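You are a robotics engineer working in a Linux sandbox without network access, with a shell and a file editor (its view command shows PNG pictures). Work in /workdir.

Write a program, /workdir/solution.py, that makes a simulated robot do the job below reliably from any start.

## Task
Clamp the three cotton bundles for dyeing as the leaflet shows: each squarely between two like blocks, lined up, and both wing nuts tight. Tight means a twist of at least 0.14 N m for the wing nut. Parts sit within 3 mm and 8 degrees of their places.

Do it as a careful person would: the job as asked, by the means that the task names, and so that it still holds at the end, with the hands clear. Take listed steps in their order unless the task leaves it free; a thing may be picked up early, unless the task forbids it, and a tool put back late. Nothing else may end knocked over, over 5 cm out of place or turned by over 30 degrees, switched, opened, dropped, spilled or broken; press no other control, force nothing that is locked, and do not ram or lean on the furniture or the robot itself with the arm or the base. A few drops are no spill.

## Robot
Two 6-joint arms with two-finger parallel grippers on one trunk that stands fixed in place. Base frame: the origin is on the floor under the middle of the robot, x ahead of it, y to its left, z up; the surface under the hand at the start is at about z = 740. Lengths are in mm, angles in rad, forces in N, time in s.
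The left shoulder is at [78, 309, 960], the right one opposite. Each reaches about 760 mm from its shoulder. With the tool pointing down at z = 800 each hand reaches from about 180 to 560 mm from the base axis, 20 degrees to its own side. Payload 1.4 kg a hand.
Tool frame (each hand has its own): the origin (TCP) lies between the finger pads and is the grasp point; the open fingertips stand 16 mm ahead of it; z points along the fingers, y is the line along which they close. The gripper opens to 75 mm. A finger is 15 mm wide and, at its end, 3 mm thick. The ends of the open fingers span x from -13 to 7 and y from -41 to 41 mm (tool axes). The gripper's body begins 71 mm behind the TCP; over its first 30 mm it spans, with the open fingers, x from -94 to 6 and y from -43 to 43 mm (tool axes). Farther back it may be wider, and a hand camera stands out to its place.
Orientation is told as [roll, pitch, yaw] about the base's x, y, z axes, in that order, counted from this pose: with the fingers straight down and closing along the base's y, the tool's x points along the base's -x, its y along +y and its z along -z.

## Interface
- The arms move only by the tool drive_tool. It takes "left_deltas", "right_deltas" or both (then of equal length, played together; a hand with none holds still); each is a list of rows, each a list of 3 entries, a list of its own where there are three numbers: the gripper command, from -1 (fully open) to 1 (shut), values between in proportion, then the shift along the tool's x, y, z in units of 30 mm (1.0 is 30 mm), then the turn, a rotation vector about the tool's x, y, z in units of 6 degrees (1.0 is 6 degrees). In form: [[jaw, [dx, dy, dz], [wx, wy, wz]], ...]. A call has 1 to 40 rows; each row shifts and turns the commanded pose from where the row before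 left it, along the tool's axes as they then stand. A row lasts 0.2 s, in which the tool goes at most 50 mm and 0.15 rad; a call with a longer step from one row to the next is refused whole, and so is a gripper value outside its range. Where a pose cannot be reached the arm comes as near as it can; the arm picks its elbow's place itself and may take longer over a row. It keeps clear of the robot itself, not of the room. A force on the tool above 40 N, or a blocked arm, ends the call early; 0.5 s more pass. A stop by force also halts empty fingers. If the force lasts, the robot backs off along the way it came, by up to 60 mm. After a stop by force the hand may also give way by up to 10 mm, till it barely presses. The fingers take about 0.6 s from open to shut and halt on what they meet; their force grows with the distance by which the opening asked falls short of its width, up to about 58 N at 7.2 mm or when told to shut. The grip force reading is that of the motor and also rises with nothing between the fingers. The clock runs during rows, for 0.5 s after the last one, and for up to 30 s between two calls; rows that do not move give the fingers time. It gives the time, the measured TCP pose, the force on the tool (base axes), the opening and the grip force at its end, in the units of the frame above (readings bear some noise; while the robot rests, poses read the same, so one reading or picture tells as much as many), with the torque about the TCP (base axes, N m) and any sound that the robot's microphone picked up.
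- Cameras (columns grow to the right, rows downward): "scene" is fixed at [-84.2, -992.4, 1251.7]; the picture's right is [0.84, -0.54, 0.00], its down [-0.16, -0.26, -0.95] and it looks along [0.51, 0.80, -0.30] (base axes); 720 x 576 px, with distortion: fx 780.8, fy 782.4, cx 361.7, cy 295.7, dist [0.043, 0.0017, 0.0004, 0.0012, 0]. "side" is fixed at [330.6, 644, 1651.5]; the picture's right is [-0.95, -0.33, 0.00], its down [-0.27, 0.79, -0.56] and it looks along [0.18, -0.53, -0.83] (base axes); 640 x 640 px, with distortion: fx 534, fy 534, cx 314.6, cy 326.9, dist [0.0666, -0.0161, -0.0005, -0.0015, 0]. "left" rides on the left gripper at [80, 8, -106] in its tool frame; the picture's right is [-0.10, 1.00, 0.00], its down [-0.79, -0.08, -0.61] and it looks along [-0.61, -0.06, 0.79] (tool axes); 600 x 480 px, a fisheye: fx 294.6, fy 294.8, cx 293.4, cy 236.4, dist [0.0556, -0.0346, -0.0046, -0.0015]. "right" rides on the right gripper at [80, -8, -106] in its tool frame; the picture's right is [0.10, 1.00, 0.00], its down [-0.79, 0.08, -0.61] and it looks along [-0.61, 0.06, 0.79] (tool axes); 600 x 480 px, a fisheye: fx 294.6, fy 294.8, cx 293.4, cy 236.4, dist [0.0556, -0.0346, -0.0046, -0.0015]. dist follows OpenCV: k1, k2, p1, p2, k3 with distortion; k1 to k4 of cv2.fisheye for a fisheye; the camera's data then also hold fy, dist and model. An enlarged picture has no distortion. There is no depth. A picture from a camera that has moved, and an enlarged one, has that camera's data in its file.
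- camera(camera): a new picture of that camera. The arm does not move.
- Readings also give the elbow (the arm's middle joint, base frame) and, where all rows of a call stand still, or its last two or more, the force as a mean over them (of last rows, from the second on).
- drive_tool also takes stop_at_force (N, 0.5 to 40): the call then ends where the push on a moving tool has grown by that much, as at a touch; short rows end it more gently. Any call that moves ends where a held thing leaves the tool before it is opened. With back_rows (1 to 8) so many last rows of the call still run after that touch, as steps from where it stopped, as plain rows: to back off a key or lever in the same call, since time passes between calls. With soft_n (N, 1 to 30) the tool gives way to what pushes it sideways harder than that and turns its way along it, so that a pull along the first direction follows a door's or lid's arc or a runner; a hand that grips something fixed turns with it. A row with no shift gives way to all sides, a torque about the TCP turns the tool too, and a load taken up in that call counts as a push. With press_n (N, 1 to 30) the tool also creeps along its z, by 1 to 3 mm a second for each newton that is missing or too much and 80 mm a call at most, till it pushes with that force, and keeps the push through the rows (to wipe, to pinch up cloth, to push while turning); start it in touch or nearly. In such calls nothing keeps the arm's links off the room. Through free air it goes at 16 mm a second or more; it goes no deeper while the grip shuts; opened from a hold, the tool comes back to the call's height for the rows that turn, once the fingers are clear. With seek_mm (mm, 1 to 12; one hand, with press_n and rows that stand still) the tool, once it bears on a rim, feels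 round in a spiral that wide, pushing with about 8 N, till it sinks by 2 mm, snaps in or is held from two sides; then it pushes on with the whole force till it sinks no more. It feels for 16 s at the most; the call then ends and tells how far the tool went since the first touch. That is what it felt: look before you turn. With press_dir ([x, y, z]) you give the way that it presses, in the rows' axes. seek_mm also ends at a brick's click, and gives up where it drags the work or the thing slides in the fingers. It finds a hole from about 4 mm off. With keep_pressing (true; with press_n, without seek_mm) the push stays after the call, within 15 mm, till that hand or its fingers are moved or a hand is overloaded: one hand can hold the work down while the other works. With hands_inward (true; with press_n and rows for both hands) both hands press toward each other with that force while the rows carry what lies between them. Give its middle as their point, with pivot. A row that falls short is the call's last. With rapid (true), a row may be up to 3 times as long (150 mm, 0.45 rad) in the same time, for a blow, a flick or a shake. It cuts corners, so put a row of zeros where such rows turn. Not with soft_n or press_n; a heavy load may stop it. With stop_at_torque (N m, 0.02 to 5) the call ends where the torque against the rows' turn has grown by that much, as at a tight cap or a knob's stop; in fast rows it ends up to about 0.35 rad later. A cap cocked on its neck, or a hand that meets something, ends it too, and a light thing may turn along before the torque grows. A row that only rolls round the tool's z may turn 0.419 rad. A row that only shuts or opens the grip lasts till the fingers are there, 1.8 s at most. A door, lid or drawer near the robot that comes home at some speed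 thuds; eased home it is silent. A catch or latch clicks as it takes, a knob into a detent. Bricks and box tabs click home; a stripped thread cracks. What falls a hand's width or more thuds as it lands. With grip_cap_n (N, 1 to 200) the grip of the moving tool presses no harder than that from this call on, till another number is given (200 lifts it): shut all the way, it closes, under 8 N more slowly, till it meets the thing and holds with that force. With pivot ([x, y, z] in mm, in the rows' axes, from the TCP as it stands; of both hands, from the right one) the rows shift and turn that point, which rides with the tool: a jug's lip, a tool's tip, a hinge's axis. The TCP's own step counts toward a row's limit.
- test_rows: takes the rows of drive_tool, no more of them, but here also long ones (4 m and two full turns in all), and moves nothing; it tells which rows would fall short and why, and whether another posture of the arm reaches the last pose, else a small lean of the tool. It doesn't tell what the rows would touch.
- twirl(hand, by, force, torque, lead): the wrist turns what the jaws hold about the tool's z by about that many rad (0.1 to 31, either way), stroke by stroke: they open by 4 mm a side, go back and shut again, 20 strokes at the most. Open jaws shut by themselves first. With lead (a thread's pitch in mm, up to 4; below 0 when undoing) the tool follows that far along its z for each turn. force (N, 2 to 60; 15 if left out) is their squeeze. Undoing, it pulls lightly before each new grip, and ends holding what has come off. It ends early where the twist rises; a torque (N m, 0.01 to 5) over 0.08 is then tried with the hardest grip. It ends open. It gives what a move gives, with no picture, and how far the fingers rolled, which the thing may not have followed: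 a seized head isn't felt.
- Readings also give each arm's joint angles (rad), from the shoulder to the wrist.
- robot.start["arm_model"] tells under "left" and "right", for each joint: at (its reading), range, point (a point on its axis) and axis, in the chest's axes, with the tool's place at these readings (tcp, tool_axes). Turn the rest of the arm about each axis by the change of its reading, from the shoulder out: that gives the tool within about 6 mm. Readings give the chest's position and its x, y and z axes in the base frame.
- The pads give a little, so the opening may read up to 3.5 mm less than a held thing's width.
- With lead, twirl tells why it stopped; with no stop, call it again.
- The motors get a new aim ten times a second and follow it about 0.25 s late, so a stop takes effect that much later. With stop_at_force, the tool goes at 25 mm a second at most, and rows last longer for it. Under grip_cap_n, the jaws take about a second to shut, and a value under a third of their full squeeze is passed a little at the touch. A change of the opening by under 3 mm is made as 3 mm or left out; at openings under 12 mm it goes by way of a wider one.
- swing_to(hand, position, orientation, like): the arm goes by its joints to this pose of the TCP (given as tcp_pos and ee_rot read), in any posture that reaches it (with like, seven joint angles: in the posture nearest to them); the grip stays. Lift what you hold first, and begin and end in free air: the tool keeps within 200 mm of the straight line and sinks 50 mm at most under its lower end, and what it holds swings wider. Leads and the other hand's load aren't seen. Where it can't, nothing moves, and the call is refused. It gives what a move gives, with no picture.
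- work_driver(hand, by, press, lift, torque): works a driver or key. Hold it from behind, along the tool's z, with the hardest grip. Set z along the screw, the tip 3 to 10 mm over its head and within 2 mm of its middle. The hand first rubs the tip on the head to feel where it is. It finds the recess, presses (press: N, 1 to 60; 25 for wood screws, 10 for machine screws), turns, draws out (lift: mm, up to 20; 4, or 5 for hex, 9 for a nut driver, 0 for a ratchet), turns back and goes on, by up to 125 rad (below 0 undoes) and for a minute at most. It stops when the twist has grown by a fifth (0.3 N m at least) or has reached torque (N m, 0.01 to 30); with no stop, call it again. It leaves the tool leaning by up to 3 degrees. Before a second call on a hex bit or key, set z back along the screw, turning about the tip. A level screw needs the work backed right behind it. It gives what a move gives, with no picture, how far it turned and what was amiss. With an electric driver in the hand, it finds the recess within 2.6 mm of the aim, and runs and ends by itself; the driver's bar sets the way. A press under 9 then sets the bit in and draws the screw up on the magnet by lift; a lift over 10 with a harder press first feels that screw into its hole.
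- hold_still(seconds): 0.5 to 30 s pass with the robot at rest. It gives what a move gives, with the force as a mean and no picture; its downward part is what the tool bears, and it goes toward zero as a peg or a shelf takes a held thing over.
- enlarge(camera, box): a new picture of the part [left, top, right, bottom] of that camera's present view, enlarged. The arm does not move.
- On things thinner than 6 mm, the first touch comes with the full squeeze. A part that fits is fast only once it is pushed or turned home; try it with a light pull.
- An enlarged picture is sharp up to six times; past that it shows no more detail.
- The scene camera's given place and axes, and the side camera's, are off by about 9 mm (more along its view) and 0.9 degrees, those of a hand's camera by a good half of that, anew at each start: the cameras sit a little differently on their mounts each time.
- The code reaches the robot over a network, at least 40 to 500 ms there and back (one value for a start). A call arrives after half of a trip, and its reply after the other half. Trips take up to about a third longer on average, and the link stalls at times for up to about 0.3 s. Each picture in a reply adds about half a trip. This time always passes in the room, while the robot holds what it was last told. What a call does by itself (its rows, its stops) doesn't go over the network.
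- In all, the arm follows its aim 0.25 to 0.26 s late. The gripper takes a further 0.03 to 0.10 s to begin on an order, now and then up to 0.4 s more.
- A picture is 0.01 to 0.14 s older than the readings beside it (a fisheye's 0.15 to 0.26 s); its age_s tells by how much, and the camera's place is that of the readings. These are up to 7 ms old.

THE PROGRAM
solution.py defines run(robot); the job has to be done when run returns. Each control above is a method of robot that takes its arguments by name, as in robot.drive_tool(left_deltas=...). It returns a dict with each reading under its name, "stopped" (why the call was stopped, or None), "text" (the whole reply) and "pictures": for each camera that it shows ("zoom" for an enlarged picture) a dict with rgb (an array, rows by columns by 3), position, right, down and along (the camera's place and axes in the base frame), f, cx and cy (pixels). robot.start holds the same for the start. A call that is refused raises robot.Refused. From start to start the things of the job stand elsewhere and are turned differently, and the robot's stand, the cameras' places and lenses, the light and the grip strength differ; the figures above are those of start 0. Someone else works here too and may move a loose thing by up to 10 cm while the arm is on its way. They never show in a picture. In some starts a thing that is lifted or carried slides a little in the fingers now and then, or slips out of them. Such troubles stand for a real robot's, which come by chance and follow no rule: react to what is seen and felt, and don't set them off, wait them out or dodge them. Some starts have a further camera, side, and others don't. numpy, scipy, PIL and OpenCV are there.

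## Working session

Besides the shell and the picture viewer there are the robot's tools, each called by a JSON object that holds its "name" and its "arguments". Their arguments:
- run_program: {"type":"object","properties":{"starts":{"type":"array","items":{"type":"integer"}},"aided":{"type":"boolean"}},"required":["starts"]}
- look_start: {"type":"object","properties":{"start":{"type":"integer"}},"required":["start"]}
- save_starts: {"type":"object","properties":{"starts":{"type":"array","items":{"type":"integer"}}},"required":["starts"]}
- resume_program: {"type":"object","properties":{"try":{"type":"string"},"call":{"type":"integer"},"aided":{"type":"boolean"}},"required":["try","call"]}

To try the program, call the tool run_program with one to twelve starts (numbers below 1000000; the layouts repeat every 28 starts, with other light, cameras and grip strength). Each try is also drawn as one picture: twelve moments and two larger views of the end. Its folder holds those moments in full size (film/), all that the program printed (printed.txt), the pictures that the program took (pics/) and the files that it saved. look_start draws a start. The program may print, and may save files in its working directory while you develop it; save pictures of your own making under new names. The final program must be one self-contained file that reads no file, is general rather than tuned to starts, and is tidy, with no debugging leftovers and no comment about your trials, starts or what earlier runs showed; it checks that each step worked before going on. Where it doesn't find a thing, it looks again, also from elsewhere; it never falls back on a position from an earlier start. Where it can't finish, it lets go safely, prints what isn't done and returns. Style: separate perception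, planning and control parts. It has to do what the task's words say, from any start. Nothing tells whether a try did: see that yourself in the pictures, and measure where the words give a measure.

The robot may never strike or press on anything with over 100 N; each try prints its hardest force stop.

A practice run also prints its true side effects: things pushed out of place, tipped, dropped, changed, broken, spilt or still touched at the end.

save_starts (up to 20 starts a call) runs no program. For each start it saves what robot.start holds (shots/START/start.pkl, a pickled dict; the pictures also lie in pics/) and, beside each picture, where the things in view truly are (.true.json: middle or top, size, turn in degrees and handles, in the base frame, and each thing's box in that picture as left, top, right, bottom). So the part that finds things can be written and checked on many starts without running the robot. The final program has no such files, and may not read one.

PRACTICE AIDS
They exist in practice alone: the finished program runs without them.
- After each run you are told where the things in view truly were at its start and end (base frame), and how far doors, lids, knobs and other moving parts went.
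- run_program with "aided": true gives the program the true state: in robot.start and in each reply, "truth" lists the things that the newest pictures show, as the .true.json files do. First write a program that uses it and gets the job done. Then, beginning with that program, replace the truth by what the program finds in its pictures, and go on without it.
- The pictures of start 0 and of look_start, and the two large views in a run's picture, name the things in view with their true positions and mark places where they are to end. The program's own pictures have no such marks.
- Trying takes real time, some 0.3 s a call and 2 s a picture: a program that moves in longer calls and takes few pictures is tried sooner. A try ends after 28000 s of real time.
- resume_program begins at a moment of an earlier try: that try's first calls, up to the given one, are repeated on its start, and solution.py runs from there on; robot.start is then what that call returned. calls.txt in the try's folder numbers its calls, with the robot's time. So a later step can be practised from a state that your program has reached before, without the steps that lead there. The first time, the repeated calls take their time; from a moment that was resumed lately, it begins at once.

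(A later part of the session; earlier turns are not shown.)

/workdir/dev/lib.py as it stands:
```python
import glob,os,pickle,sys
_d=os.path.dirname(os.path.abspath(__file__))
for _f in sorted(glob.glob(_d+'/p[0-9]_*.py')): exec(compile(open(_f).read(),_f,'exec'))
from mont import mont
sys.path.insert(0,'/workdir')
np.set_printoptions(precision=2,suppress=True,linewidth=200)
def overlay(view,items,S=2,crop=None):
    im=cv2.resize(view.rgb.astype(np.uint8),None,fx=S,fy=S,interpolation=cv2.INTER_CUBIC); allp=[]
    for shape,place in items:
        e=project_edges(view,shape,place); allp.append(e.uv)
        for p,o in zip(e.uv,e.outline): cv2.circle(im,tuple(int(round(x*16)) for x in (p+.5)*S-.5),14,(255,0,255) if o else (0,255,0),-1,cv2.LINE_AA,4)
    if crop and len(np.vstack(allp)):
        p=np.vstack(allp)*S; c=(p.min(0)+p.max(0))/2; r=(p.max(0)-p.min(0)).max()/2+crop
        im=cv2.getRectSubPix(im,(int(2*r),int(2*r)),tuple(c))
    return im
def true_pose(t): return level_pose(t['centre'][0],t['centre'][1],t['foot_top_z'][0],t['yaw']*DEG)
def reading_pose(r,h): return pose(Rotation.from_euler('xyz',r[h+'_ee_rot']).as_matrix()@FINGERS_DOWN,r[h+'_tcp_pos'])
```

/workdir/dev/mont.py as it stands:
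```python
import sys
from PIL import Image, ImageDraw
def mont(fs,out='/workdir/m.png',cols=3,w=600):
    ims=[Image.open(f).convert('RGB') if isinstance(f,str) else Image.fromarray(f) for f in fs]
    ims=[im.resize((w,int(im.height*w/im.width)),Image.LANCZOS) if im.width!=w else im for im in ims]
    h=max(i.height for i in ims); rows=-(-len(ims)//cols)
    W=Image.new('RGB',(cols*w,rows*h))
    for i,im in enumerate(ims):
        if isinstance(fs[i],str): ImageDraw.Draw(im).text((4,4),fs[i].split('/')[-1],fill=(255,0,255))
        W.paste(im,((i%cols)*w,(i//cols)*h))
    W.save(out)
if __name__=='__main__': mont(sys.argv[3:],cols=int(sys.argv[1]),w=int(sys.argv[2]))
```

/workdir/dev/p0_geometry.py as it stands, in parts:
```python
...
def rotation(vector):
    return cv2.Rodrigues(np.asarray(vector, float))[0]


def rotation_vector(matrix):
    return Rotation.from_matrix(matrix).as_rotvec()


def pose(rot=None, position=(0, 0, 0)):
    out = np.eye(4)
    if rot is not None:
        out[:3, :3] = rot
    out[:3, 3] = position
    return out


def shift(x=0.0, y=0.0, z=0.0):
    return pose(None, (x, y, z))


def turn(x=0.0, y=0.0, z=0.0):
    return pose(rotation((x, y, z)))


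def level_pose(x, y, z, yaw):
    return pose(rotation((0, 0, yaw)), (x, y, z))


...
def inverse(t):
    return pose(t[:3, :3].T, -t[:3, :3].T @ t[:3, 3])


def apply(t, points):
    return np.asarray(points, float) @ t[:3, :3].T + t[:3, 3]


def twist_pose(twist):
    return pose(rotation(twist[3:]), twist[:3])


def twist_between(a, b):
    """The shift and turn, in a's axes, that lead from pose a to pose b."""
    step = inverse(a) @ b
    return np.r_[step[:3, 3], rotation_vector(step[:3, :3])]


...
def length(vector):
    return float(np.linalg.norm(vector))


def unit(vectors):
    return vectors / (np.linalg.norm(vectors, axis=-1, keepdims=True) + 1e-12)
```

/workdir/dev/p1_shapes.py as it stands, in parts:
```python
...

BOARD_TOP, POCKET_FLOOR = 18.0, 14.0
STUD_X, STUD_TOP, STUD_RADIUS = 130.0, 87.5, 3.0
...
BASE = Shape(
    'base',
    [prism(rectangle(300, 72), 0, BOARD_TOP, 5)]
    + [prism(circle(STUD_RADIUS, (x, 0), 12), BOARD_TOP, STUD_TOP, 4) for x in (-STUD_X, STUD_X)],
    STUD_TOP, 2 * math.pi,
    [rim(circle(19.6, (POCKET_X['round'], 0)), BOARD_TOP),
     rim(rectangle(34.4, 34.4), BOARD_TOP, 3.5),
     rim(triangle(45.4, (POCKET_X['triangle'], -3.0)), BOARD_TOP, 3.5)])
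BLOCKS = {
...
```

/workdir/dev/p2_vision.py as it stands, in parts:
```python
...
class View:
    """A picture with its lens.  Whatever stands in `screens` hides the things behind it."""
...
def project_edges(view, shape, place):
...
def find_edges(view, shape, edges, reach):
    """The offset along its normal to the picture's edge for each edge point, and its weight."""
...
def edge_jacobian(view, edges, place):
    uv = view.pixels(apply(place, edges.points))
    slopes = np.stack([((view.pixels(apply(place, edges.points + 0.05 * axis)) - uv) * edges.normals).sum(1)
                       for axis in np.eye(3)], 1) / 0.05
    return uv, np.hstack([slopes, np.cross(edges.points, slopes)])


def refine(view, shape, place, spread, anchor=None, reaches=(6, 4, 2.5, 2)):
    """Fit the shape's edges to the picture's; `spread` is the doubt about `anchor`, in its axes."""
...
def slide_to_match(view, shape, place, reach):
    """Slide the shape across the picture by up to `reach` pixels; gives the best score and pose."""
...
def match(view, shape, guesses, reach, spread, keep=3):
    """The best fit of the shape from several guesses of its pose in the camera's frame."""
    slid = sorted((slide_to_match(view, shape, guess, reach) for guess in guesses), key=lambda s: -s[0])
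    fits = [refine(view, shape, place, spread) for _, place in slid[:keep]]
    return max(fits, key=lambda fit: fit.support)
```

View /workdir/m.png

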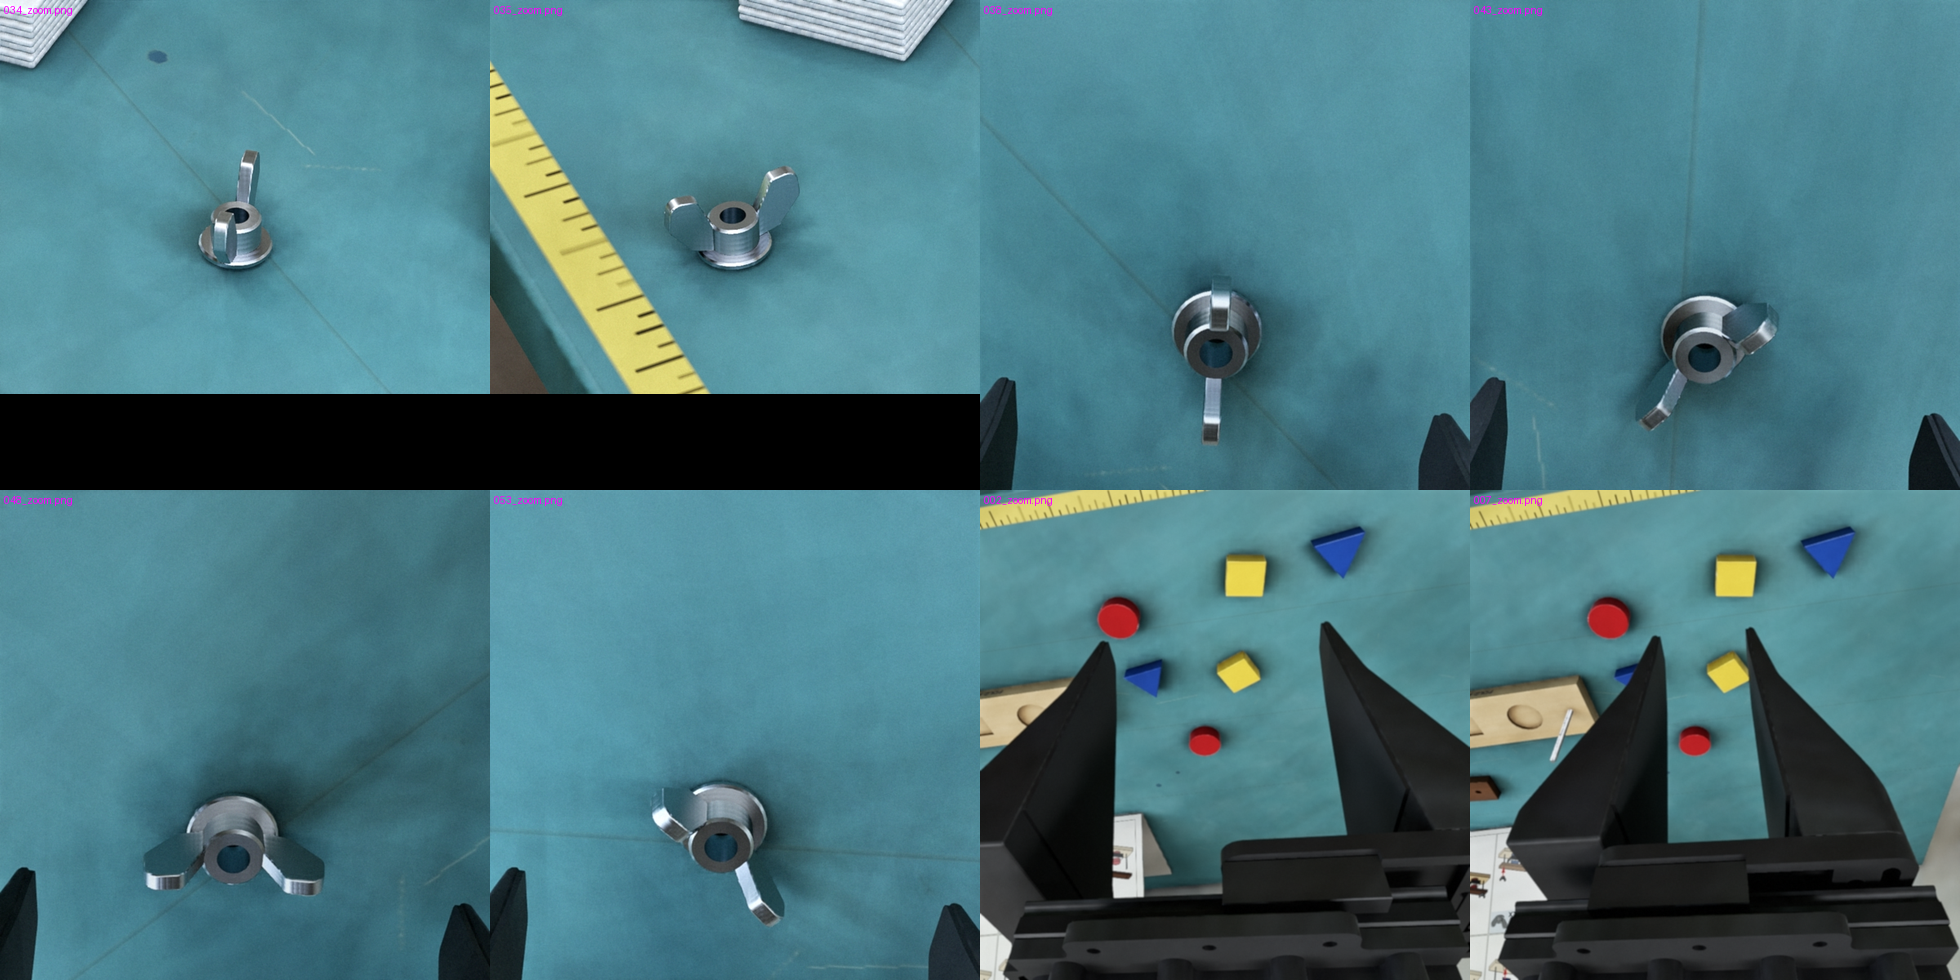

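```bash
cd /workdir/dev; export OMP_NUM_THREADS=1 OPENBLAS_NUM_THREADS=1; cat > g4.py <<'E'
from lib import *
out={}
ims=[]
SP=[30,30,30,.1,.1,.1]
for s in (0,7,22):
    L=pickle.load(open(f'/workdir/runs/005_start{s}/log.pkl','rb')); res=[]
    for i,(k,a,r) in enumerate(L[:98]):
        if k=='go': last=r; continue
        v=View(list(r['pictures'].values())[0])
        tb=[t for t in r['truth'] if 'base' in t['name']]
        B=true_pose(tb[0]) if tb else B
        g=inverse(v.pose)@B if k=='cam' else f.place
        if k=='cam':
            gs=[g@turn(z=a*DEG) for a in(-9,-4.5,0,4.5,9)]
            sc,p=max((slide_to_match(v,BASE,g,50) for g in gs),key=lambda s:s[0])
        else: p=g
        f=refine(v,BASE,p,SP,reaches=(20,14,10,7,5,3,2,2))
        C=B@inverse(f.place)
        d=np.r_[C[:3,3]-v.pose[:3,3],rotation_vector(C[:3,:3]@v.pose[:3,:3].T)/DEG]
        res.append((k,list(r['pictures'].values())[0],f.place,f.support,B,last))
        if k=='zoom' and len(ims)<6 and s!=7 and len(res)%3==0: ims.append(overlay(v,[(BASE,f.place)]))
    print(s,np.array([r[3] for r in res]))
    out[s]=res
pickle.dump(out,open('cal.pkl','wb'))
mont(ims,cols=3,w=660)
E
time python3 g4.py
```

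```text
0 [0.8  0.77 0.81 0.85 0.75 0.69 0.83 0.84 0.82 0.85 0.75 0.81 0.69 0.79 0.79 0.76 0.76 0.77 0.73 0.78 0.64 0.73 0.72 0.86 0.81 0.81 0.61 0.79 0.76 0.81 0.73 0.73 0.74 0.77 0.75 0.7  0.75 0.74 0.74
 0.73 0.73 0.78]
7 [0.84 0.89 0.91 0.83 0.85 0.79 0.85 0.9  0.87 0.83 0.87 0.87 0.9  0.87 0.84 0.94 0.7  0.7  0.84 0.9  0.9  0.84 0.78 0.89 0.79 0.78 0.88 0.87 0.89 0.84 0.86 0.87 0.84 0.86 0.84 0.85 0.87 0.87 0.85
 0.85 0.87 0.85]
22 [0.88 0.86 0.73 0.77 0.74 0.87 0.86 0.8  0.87 0.88 0.86 0.86 0.87 0.84 0.84 0.91 0.82 0.83 0.87 0.92 0.88 0.83 0.73 0.93 0.74 0.77 0.74 0.89 0.8  0.85 0.86 0.86 0.84 0.86 0.85 0.87 0.85 0.86 0.87
 0.84 0.85 0.84]
real	1m5.215s
user	0m59.471s
sys	0m11.760s
```

View /workdir/m.png

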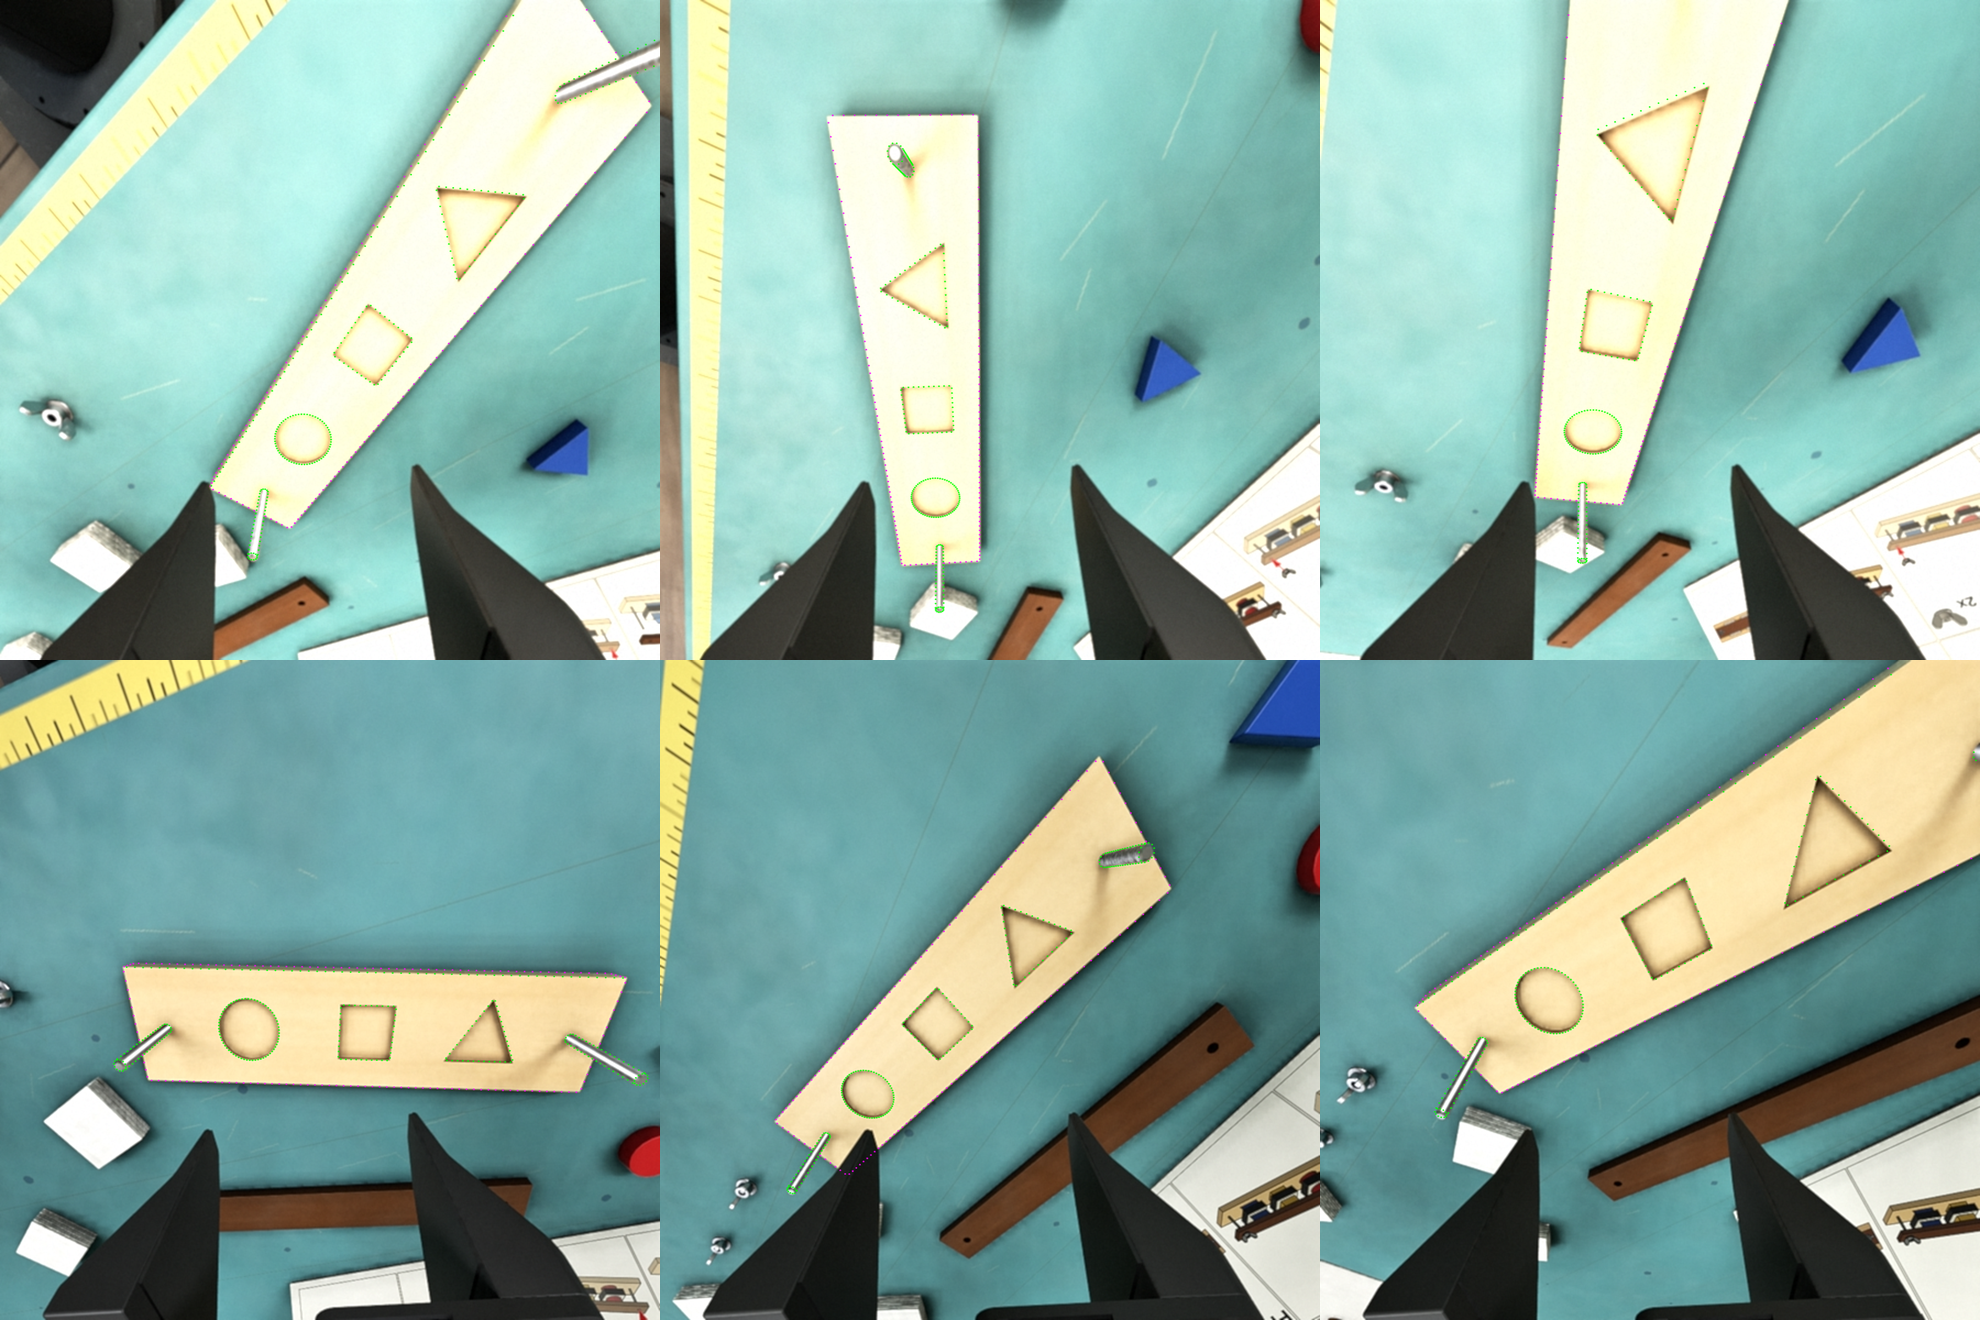

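```bash
cd /workdir/dev; export OMP_NUM_THREADS=1 OPENBLAS_NUM_THREADS=1; cat > g5.py <<'E'
from lib import *
out=pickle.load(open('cal.pkl','rb'))
names=['top','studx','studr','studtop','roundx','roundr','sq','trix','triy','tris','width','f','cx','cy']
def fields(P):
    x,y,z=P.T; F=np.zeros((11,len(P),3))
    stud=(abs(abs(x)-130)<4)&(abs(y)<4); inner=(abs(y)<30)&(abs(x)<110)
    rd=inner&(x<-40); sq=inner&(abs(x)<30); tr=inner&(x>40)
    F[0,abs(z-BOARD_TOP)<.01,2]=1
    F[1,stud,0]=np.sign(x[stud]); F[2,stud,:2]=unit(np.c_[x-130*np.sign(x),y])[stud]; F[3,z>STUD_TOP-.01,2]=1
    F[4,rd,0]=1; F[5,rd,:2]=unit(np.c_[x+76,y])[rd]; F[6,sq,:2]=P[sq,:2]/34.4
    F[7,tr,0]=1;F[8,tr,1]=1;F[9,tr,:2]=(P[tr,:2]-[76,-3])/45.4; F[10,abs(abs(y)-36)<.01,1]=np.sign(y[abs(abs(y)-36)<.01])*.5
    return F
for s in (7,22,0):
  for kind in('zoom','cam'):
    data=[]
    for k,pic,place,sup,B,last in out[s][:30]:
        if k!=kind: continue
        v=View(pic); e=project_edges(v,BASE,place); o,w=find_edges(v,BASE,e,3)
        uv,J=edge_jacobian(v,e,place); F=fields(e.points)
        Jd=np.einsum('dnk,nk->nd',F,J[:,:3]); k=v.focal[0]/294.6
        Jc=np.c_[((uv-v.centre)*e.normals).sum(1)/100,e.normals*k]
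        data.append((J,np.c_[Jd,Jc],o,w))
    n=len(data); A=np.zeros((sum(len(d[2]) for d in data),14+6*n)); r=0
    for i,(J,Jd,o,w) in enumerate(data): A[r:r+len(o),:14]=Jd; A[r:r+len(o),14+6*i:20+6*i]=J; r+=len(o)
    o=np.concatenate([d[2] for d in data]); w=np.concatenate([d[3] for d in data]); x=np.zeros(A.shape[1])
    for it in range(12):
        ww=w/(1+((o-A@x)/.5)**2); x=np.linalg.solve((A*ww[:,None]).T@A+1e-3*np.eye(len(x)),(A*ww[:,None]).T@o)
    print(s,kind,' '.join(f'{a}={b:.2f}' for a,b in zip(names,x)),'med',np.median(abs(o-A@x)).round(2))
E
time python3 g5.py
```

```text
7 zoom top=-3.22 studx=-0.16 studr=-0.12 studtop=-2.61 roundx=0.25 roundr=-0.14 sq=0.07 trix=-0.16 triy=-0.93 tris=0.14 width=0.45 f=0.41 cx=-0.01 cy=-0.81 med 0.12
7 cam top=-3.25 studx=-0.10 studr=-0.18 studtop=-2.19 roundx=0.23 roundr=-0.07 sq=0.25 trix=-0.19 triy=-0.95 tris=0.37 width=0.55 f=0.94 cx=1.75 cy=3.28 med 0.15
22 zoom top=-3.25 studx=-0.30 studr=-0.18 studtop=-2.35 roundx=0.28 roundr=-0.12 sq=0.10 trix=-0.19 triy=-0.91 tris=0.10 width=0.48 f=0.45 cx=-0.24 cy=-1.20 med 0.11
22 cam top=-4.88 studx=-0.02 studr=-0.30 studtop=-4.09 roundx=0.19 roundr=-0.06 sq=0.30 trix=-0.18 triy=-0.96 tris=0.56 width=0.54 f=0.69 cx=1.16 cy=2.23 med 0.15
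0 zoom top=-4.52 studx=-0.33 studr=-0.22 studtop=-3.79 roundx=0.50 roundr=-0.27 sq=-0.06 trix=-0.15 triy=-0.89 tris=-0.18 width=0.62 f=0.52 cx=-0.92 cy=-0.65 med 0.14
0 cam top=-5.10 studx=-0.36 studr=-0.44 studtop=-4.91 roundx=0.56 roundr=-0.14 sq=0.22 trix=-0.22 triy=-0.96 tris=0.17 width=0.77 f=0.59 cx=0.67 cy=2.04 med 0.19
real	0m5.542s
user	0m4.820s
sys	0m0.719s
```

```bash
cd /workdir/dev; export OMP_NUM_THREADS=1 OPENBLAS_NUM_THREADS=1; sed -i "s/rim(triangle(45.4, (POCKET_X\['triangle'\], -3.0))/rim(triangle(45.6, (POCKET_X['triangle'], -3.95))/; s/rectangle(34.4, 34.4)/rectangle(34.5, 34.5)/; s/circle(19.6, (POCKET/circle(19.5, (POCKET/; s/BOARD_TOP, POCKET_FLOOR = 18.0, 14.0/BOARD_TOP, POCKET_FLOOR = 17.5, 14.0/" p1_shapes.py
cat > p3_arm.py <<'E'

# ======================================================================================
# The arms: kinematics and what their readings leave out
# ======================================================================================

MOUNTS = {'left': np.array([60.0, 300.0, 960.0]), 'right': np.array([60.0, -300.0, 960.0])}
SHOULDER_OUT, UPPER_ARM, FOREARM, WRIST_LINK = 20.0, 264.0, 252.2, 74.0
WRIST_IN_TOOL = np.array([-44.0, 0.0, -166.3])


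def arm_joints(hand, tool):
    """Joint angles for a tool pose, or None beyond the arm's length.

    They are: azimuth, upper arm from upright, bend of elbow, bend of wrist, lean, roll.
    """
    x, y, z = apply(tool, WRIST_IN_TOOL) - MOUNTS[hand]
    azimuth = math.atan2(y, x)
    local = rotation((0, 0, -azimuth)) @ tool[:3, :3]
    lean = math.asin(max(-1.0, min(1.0, local[1, 2])))
    slope = math.atan2(local[0, 2], local[2, 2]) % (2 * math.pi)
    roll = math.atan2(-local[1, 0], local[1, 1])
    out = math.hypot(x, y) - SHOULDER_OUT - WRIST_LINK * math.sin(slope)
    up = z - WRIST_LINK * math.cos(slope)
    cosine = (out * out + up * up - UPPER_ARM ** 2 - FOREARM ** 2) / (2 * UPPER_ARM * FOREARM)
    if abs(cosine) > 1:
        return None
    elbow = math.acos(cosine)
    upper = math.atan2(out, up) - math.atan2(FOREARM * math.sin(elbow), UPPER_ARM + FOREARM * cosine)
    return np.array([azimuth, upper, elbow, slope - upper - elbow, lean, roll])


def arm_frames(hand, joints):
    """The frames at the elbow, at the wrist's bend and at the TCP."""
    azimuth, upper, elbow, wrist, lean, roll = joints
    at_elbow = shift(*MOUNTS[hand]) @ turn(z=azimuth) @ shift(SHOULDER_OUT) @ turn(y=upper) @ shift(z=UPPER_ARM)
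    at_wrist = at_elbow @ turn(y=elbow) @ shift(z=FOREARM)
    tool = at_wrist @ turn(y=wrist) @ shift(z=WRIST_LINK) @ turn(x=-lean) @ turn(z=-roll) @ shift(*-WRIST_IN_TOOL)
    return at_elbow, at_wrist, tool

E
cat > g6.py <<'E'
from lib import *
from scipy.optimize import least_squares
out=pickle.load(open('cal.pkl','rb'))
def loads(q):
    a1=q[1];a2=a1+q[2];a3=a2+q[3]
    t3=0.9*(0.074+0.07*math.cos(q[4]))*math.sin(a3); t2=t3+(1.3*.252+.8*.15)*math.sin(a2); t1=t2+(2.3*.264+1.3*.13)*math.sin(a1)
    return np.array([0,t1,t2,t3,0.9*.07*math.sin(q[4])*-math.cos(a3),0])
res={}
for s in (22,7,0):
    D=[]
    for k,pic,place,sup,B,last in out[s]:
        if k!='cam': continue
        v=View(pic); f=refine(v,BASE,place,[30,30,30,.1,.1,.1],reaches=(4,3,2,2)); M=reading_pose(last,'left'); q=arm_joints('left',M)
        D.append((q,inverse(M)@v.pose,f,B,M,last))
    if s==22: print(D[0][0],D[0][5]['left_joint angles'],abs(arm_frames('left',D[0][0])[2]-D[0][4]).max(),D[0][1])
    def model(x,q,cam,B):
        T=arm_frames('left',q+x[:6]+loads(q)*x[6:12])[2]
        return T@twist_pose(x[12:18])@cam, B@twist_pose([x[18],x[19],0,0,0,x[20]])
    sig=np.r_[[.1]*6,[.05]*4,.1,.1,[4]*3,[.008]*3,.3,.3,.004]
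    def raw(x):
        o=[]
        for q,cam,f,B,M,l in D:
            C,B2=model(x,q,cam,B); o.append(twist_between(f.place,inverse(C)@B2))
        return np.array(o)
    def fun(x): return np.r_[(raw(x)/[1,1,1,.01,.006,.006]).ravel(),x/sig]
    x=least_squares(fun,np.zeros(21),loss='soft_l1').x
    print(s,'off deg',x[:6]/DEG,'comp',x[6:12]/DEG,'mount',x[12:15],x[15:18]/DEG)
    r=raw(x); r[:,3:]/=DEG; print('rms',r.std(0))
    if s!=7:
      for i,((q,cam,f,B,M,l),rr) in enumerate(zip(D,r)):
        C,B2=model(x,q,cam,B); Tt=B2@inverse(f.place)@inverse(twist_pose(x[12:18])@cam); qt=arm_joints('left',Tt); Tm=C@inverse(twist_pose(x[12:18])@cam)
        if s==22: print(i,q/DEG,'dq',(qt-q-x[:6]-loads(q)*x[6:12])/DEG,'tcp',Tt[:3,3]-Tm[:3,3])
E
time python3 g6.py
```

```text
[-0.19  0.56  1.26  0.99  0.03  0.06] [0.187, 0.56, 0.0, 1.503, 0.752, 1.597, 0.061] 5.684341886080802e-14 [[  -0.1    -0.79   -0.61   79.32]
 [   1.     -0.08   -0.06    8.77]
 [   0.     -0.61    0.79 -106.81]
 [   0.      0.      0.      1.  ]]
22 off deg [ 1.49  2.98 -1.82  1.89 -1.63  8.83] comp [-0.   -1.01  0.58  0.66  5.02 -0.  ] mount [  5.75   1.8  -14.28] [ 0.49 -0.4  -0.05]
rms [1.41 0.79 0.79 0.82 0.25 0.16]
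0 [-10.68  32.08  72.39  56.79   1.47   3.5 ] dq [-0.04  0.53 -1.01  0.76 -0.03 -0.19] tcp [ 1.23 -0.43  0.49]
1 [-16.35  33.94  64.53  65.63  -2.23  -8.19] dq [-0.07  1.23 -1.88  1.4   0.24 -0.23] tcp [ 1.83 -0.17 -0.78]
2 [-6.3  41.31 53.57 79.86  6.22 48.82] dq [-0.46  2.29 -3.43  2.42  0.49  0.2 ] tcp [ 2.25 -2.42 -2.26]
3 [-14.68  45.16  47.01  89.96  -0.02  -4.23] dq [  0.22   5.9  -10.01   6.7    0.3    0.17] tcp [7.38 0.67 0.27]
4 [ 3.17 48.39 39.37 91.28  0.99 38.71] dq [-0.75  3.79 -6.48  4.05  0.6   0.64] tcp [ 4.56 -4.07 -1.48]
5 [ 1.66 28.79 74.4  70.17  4.41 34.68] dq [-0.37  2.23 -3.64  2.91 -0.04  0.14] tcp [ 3.82 -2.5   1.09]
6 [-6.53 55.52 24.77 98.74  0.05  3.15] dq [-0.12  1.33 -2.63  1.1   0.05 -0.09] tcp [ 2.95 -0.99  0.26]
7 [-3.22 31.18 69.18 79.73 -4.55 82.42] dq [-0.32 -0.22  0.47 -0.33  0.33  0.25] tcp [-0.95 -1.32 -0.92]
8 [-3.28 22.32 79.51 62.32  7.04 24.64] dq [ 0.06  2.68 -4.29  3.31 -0.13 -0.13] tcp [ 5.22 -0.01  1.06]
9 [-5.49 28.11 68.45 75.13  0.33  0.67] dq [-0.01  1.96 -3.07  2.21  0.01 -0.11] tcp [ 3.61 -0.18  0.55]
10 [-10.02  35.    66.7   66.12   9.81  40.13] dq [ 0.07  0.63 -0.89  0.57  0.13 -0.18] tcp [ 1.25  0.82 -0.77]
11 [-12.13  36.14  53.6   86.53 -15.71 -80.19] dq [ 0.03 -0.57  1.39 -1.02 -0.44 -0.04] tcp [-1.43 -0.86 -1.92]
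12 [-13.27  45.09  43.74  91.57   2.67 -49.43] dq [ 0.43 -1.15  2.08 -1.57 -0.31 -0.27] tcp [-0.58  2.58 -0.89]
13 [ -9.93  42.06  48.03  86.66  -1.51 -51.41] dq [ 0.22 -0.4   0.7  -0.59 -0.23 -0.06] tcp [-0.04  1.   -0.3 ]
14 [-15.05  24.55  71.26  78.98  -7.67 -73.19] dq [ 0.05 -0.58  0.86 -0.48  0.26  0.12] tcp [-1.45  1.46 -0.  ]
15 [  -8.07   29.78   62.84   87.49  -13.02 -106.81] dq [ 0.27 -0.54  1.34 -1.05 -0.68 -0.15] tcp [-1.13 -0.   -2.21]
16 [ 0.02 33.98 60.45 82.19 -1.93 16.47] dq [-0.23  2.04 -3.29  2.28 -0.02  0.03] tcp [ 3.55 -1.59  0.53]
17 [-15.6   24.24  83.48  69.48 -16.87 -91.11] dq [ 0.03  0.13  0.01  0.11 -0.03  0.02] tcp [-0.71  0.26 -0.82]
18 [-6.26 30.23 72.41 75.2  -2.47 29.09] dq [-0.37  1.19 -1.95  1.6   0.42  0.19] tcp [ 1.6  -1.45  0.58]
19 [ -9.97  41.43  50.21  88.1   -0.42 -22.52] dq [ 0.2   2.49 -4.15  2.82  0.03 -0.05] tcp [3.71 1.02 0.36]
20 [-1.5  39.77 48.46 83.74 -0.65 16.53] dq [-0.43  4.19 -7.11  4.72  0.11  0.17] tcp [ 5.51 -3.08  0.02]
21 [-14.78  36.1   64.48  69.4   -6.06 -33.62] dq [ 0.14  0.49 -0.82  0.68  0.24 -0.04] tcp [0.95 1.56 0.01]
22 [-2.48 32.23 78.5  66.52 -2.14 69.26] dq [-0.12 -0.04  0.1  -0.02  0.05  0.1 ] tcp [-0.44 -0.7  -0.17]
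23 [-2.59 32.63 77.4  66.92 -2.13 69.37] dq [ 0.01 -0.29  0.31 -0.26  0.06  0.  ] tcp [-0.16  0.22  0.56]
24 [-2.52 32.11 78.62 66.5  -2.08 69.4 ] dq [-0.05 -0.4   0.66 -0.54 -0.03  0.01] tcp [-0.82 -0.4  -0.  ]
25 [-2.19 32.23 78.41 66.62 -2.15 69.19] dq [-0.12 -0.57  0.85 -0.7  -0.04  0.  ] tcp [-0.99 -0.93  0.36]
26 [-2.59 32.24 78.13 66.73 -2.07 69.36] dq [ 0.2  -0.64  1.05 -0.93 -0.06 -0.06] tcp [-0.81  1.2  -0.06]
27 [-2.51 31.91 78.95 66.34 -2.1  71.29] dq [ 0.05 -0.13  0.23 -0.19  0.03  0.  ] tcp [-0.21  0.44 -0.07]
28 [-2.35 31.71 79.13 66.34 -2.13 72.91] dq [-0.06 -0.03 -0.04  0.09  0.02 -0.01] tcp [-0.16 -0.35  0.33]
29 [-2.32 31.79 78.72 66.64 -2.11 71.39] dq [-0.07 -0.63  0.96 -0.85  0.01  0.03] tcp [-0.81 -0.45  0.23]
30 [-2.47 32.05 78.49 66.55 -2.2  69.42] dq [ 0.03 -0.39  0.59 -0.51  0.03  0.05] tcp [-0.43  0.33  0.16]
31 [-2.57 32.25 78.18 66.59 -2.09 67.73] dq [ 0.06 -0.52  0.71 -0.58  0.1   0.1 ] tcp [-0.51  0.68  0.47]
32 [-2.45 30.9  75.63 70.7  -2.14 67.62] dq [ 0.03 -0.83  1.41 -1.2   0.04  0.07] tcp [-1.37  0.32 -0.51]
33 [-2.55 32.47 77.63 67.13 -2.14 67.6 ] dq [ 0.1  -0.52  0.77 -0.67  0.02  0.06] tcp [-0.47  0.78  0.26]
7 off deg [-1.06  6.63 -4.28  3.77  2.96 -2.21] comp [-0.   -2.71  0.15 -0.07  5.91 -0.  ] mount [  1.01  -1.97 -12.22] [ 0.14 -0.62  0.03]
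rms [1.79 0.89 0.76 0.45 0.2  0.14]
0 off deg [ 0.29 -6.65  2.45 -2.63 -1.22 -0.64] comp [  0.     3.57   1.37   6.75 -37.72  -0.  ] mount [5.   0.63 8.24] [-0.69  0.67 -0.  ]
rms [0.67 0.78 0.73 1.12 0.3  0.17]
real	0m40.313s
user	0m39.882s
sys	0m0.377s
```

```bash
cd /workdir/dev; export OMP_NUM_THREADS=1 OPENBLAS_NUM_THREADS=1; cat > g7.py <<'E'
from lib import *
import p1dummy
E
cat > g7.py <<'E'
from lib import *
out=pickle.load(open('cal.pkl','rb'))
L=pickle.load(open('/workdir/runs/006_start14/log.pkl','rb'))
Z=[r['pictures']['zoom'] for k,a,r in L if k=='zoom']
v=View(Z[11]); B=level_pose(484,130,740,-89*DEG)
f=match(v,BASE,[inverse(v.pose)@B],50,[30,30,30,.02,.02,.02]); f=refine(v,BASE,f.place,[30,30,30,.02,.02,.02]); print(f.support)
ims=[overlay(v,[(BASE,f.place)],S=4,crop=10)]
pic=[r for r in out[7] if r[0]=='zoom'][0]; v=View(pic[1]); f=refine(v,BASE,pic[2],[30,30,30,.1,.1,.1]); im=overlay(v,[(BASE,f.place)],S=3); ims.append(im[:900,:900])
mont(ims,cols=2,w=950)
E
python3 g7.py
```

```text
0.8675722006753757
```

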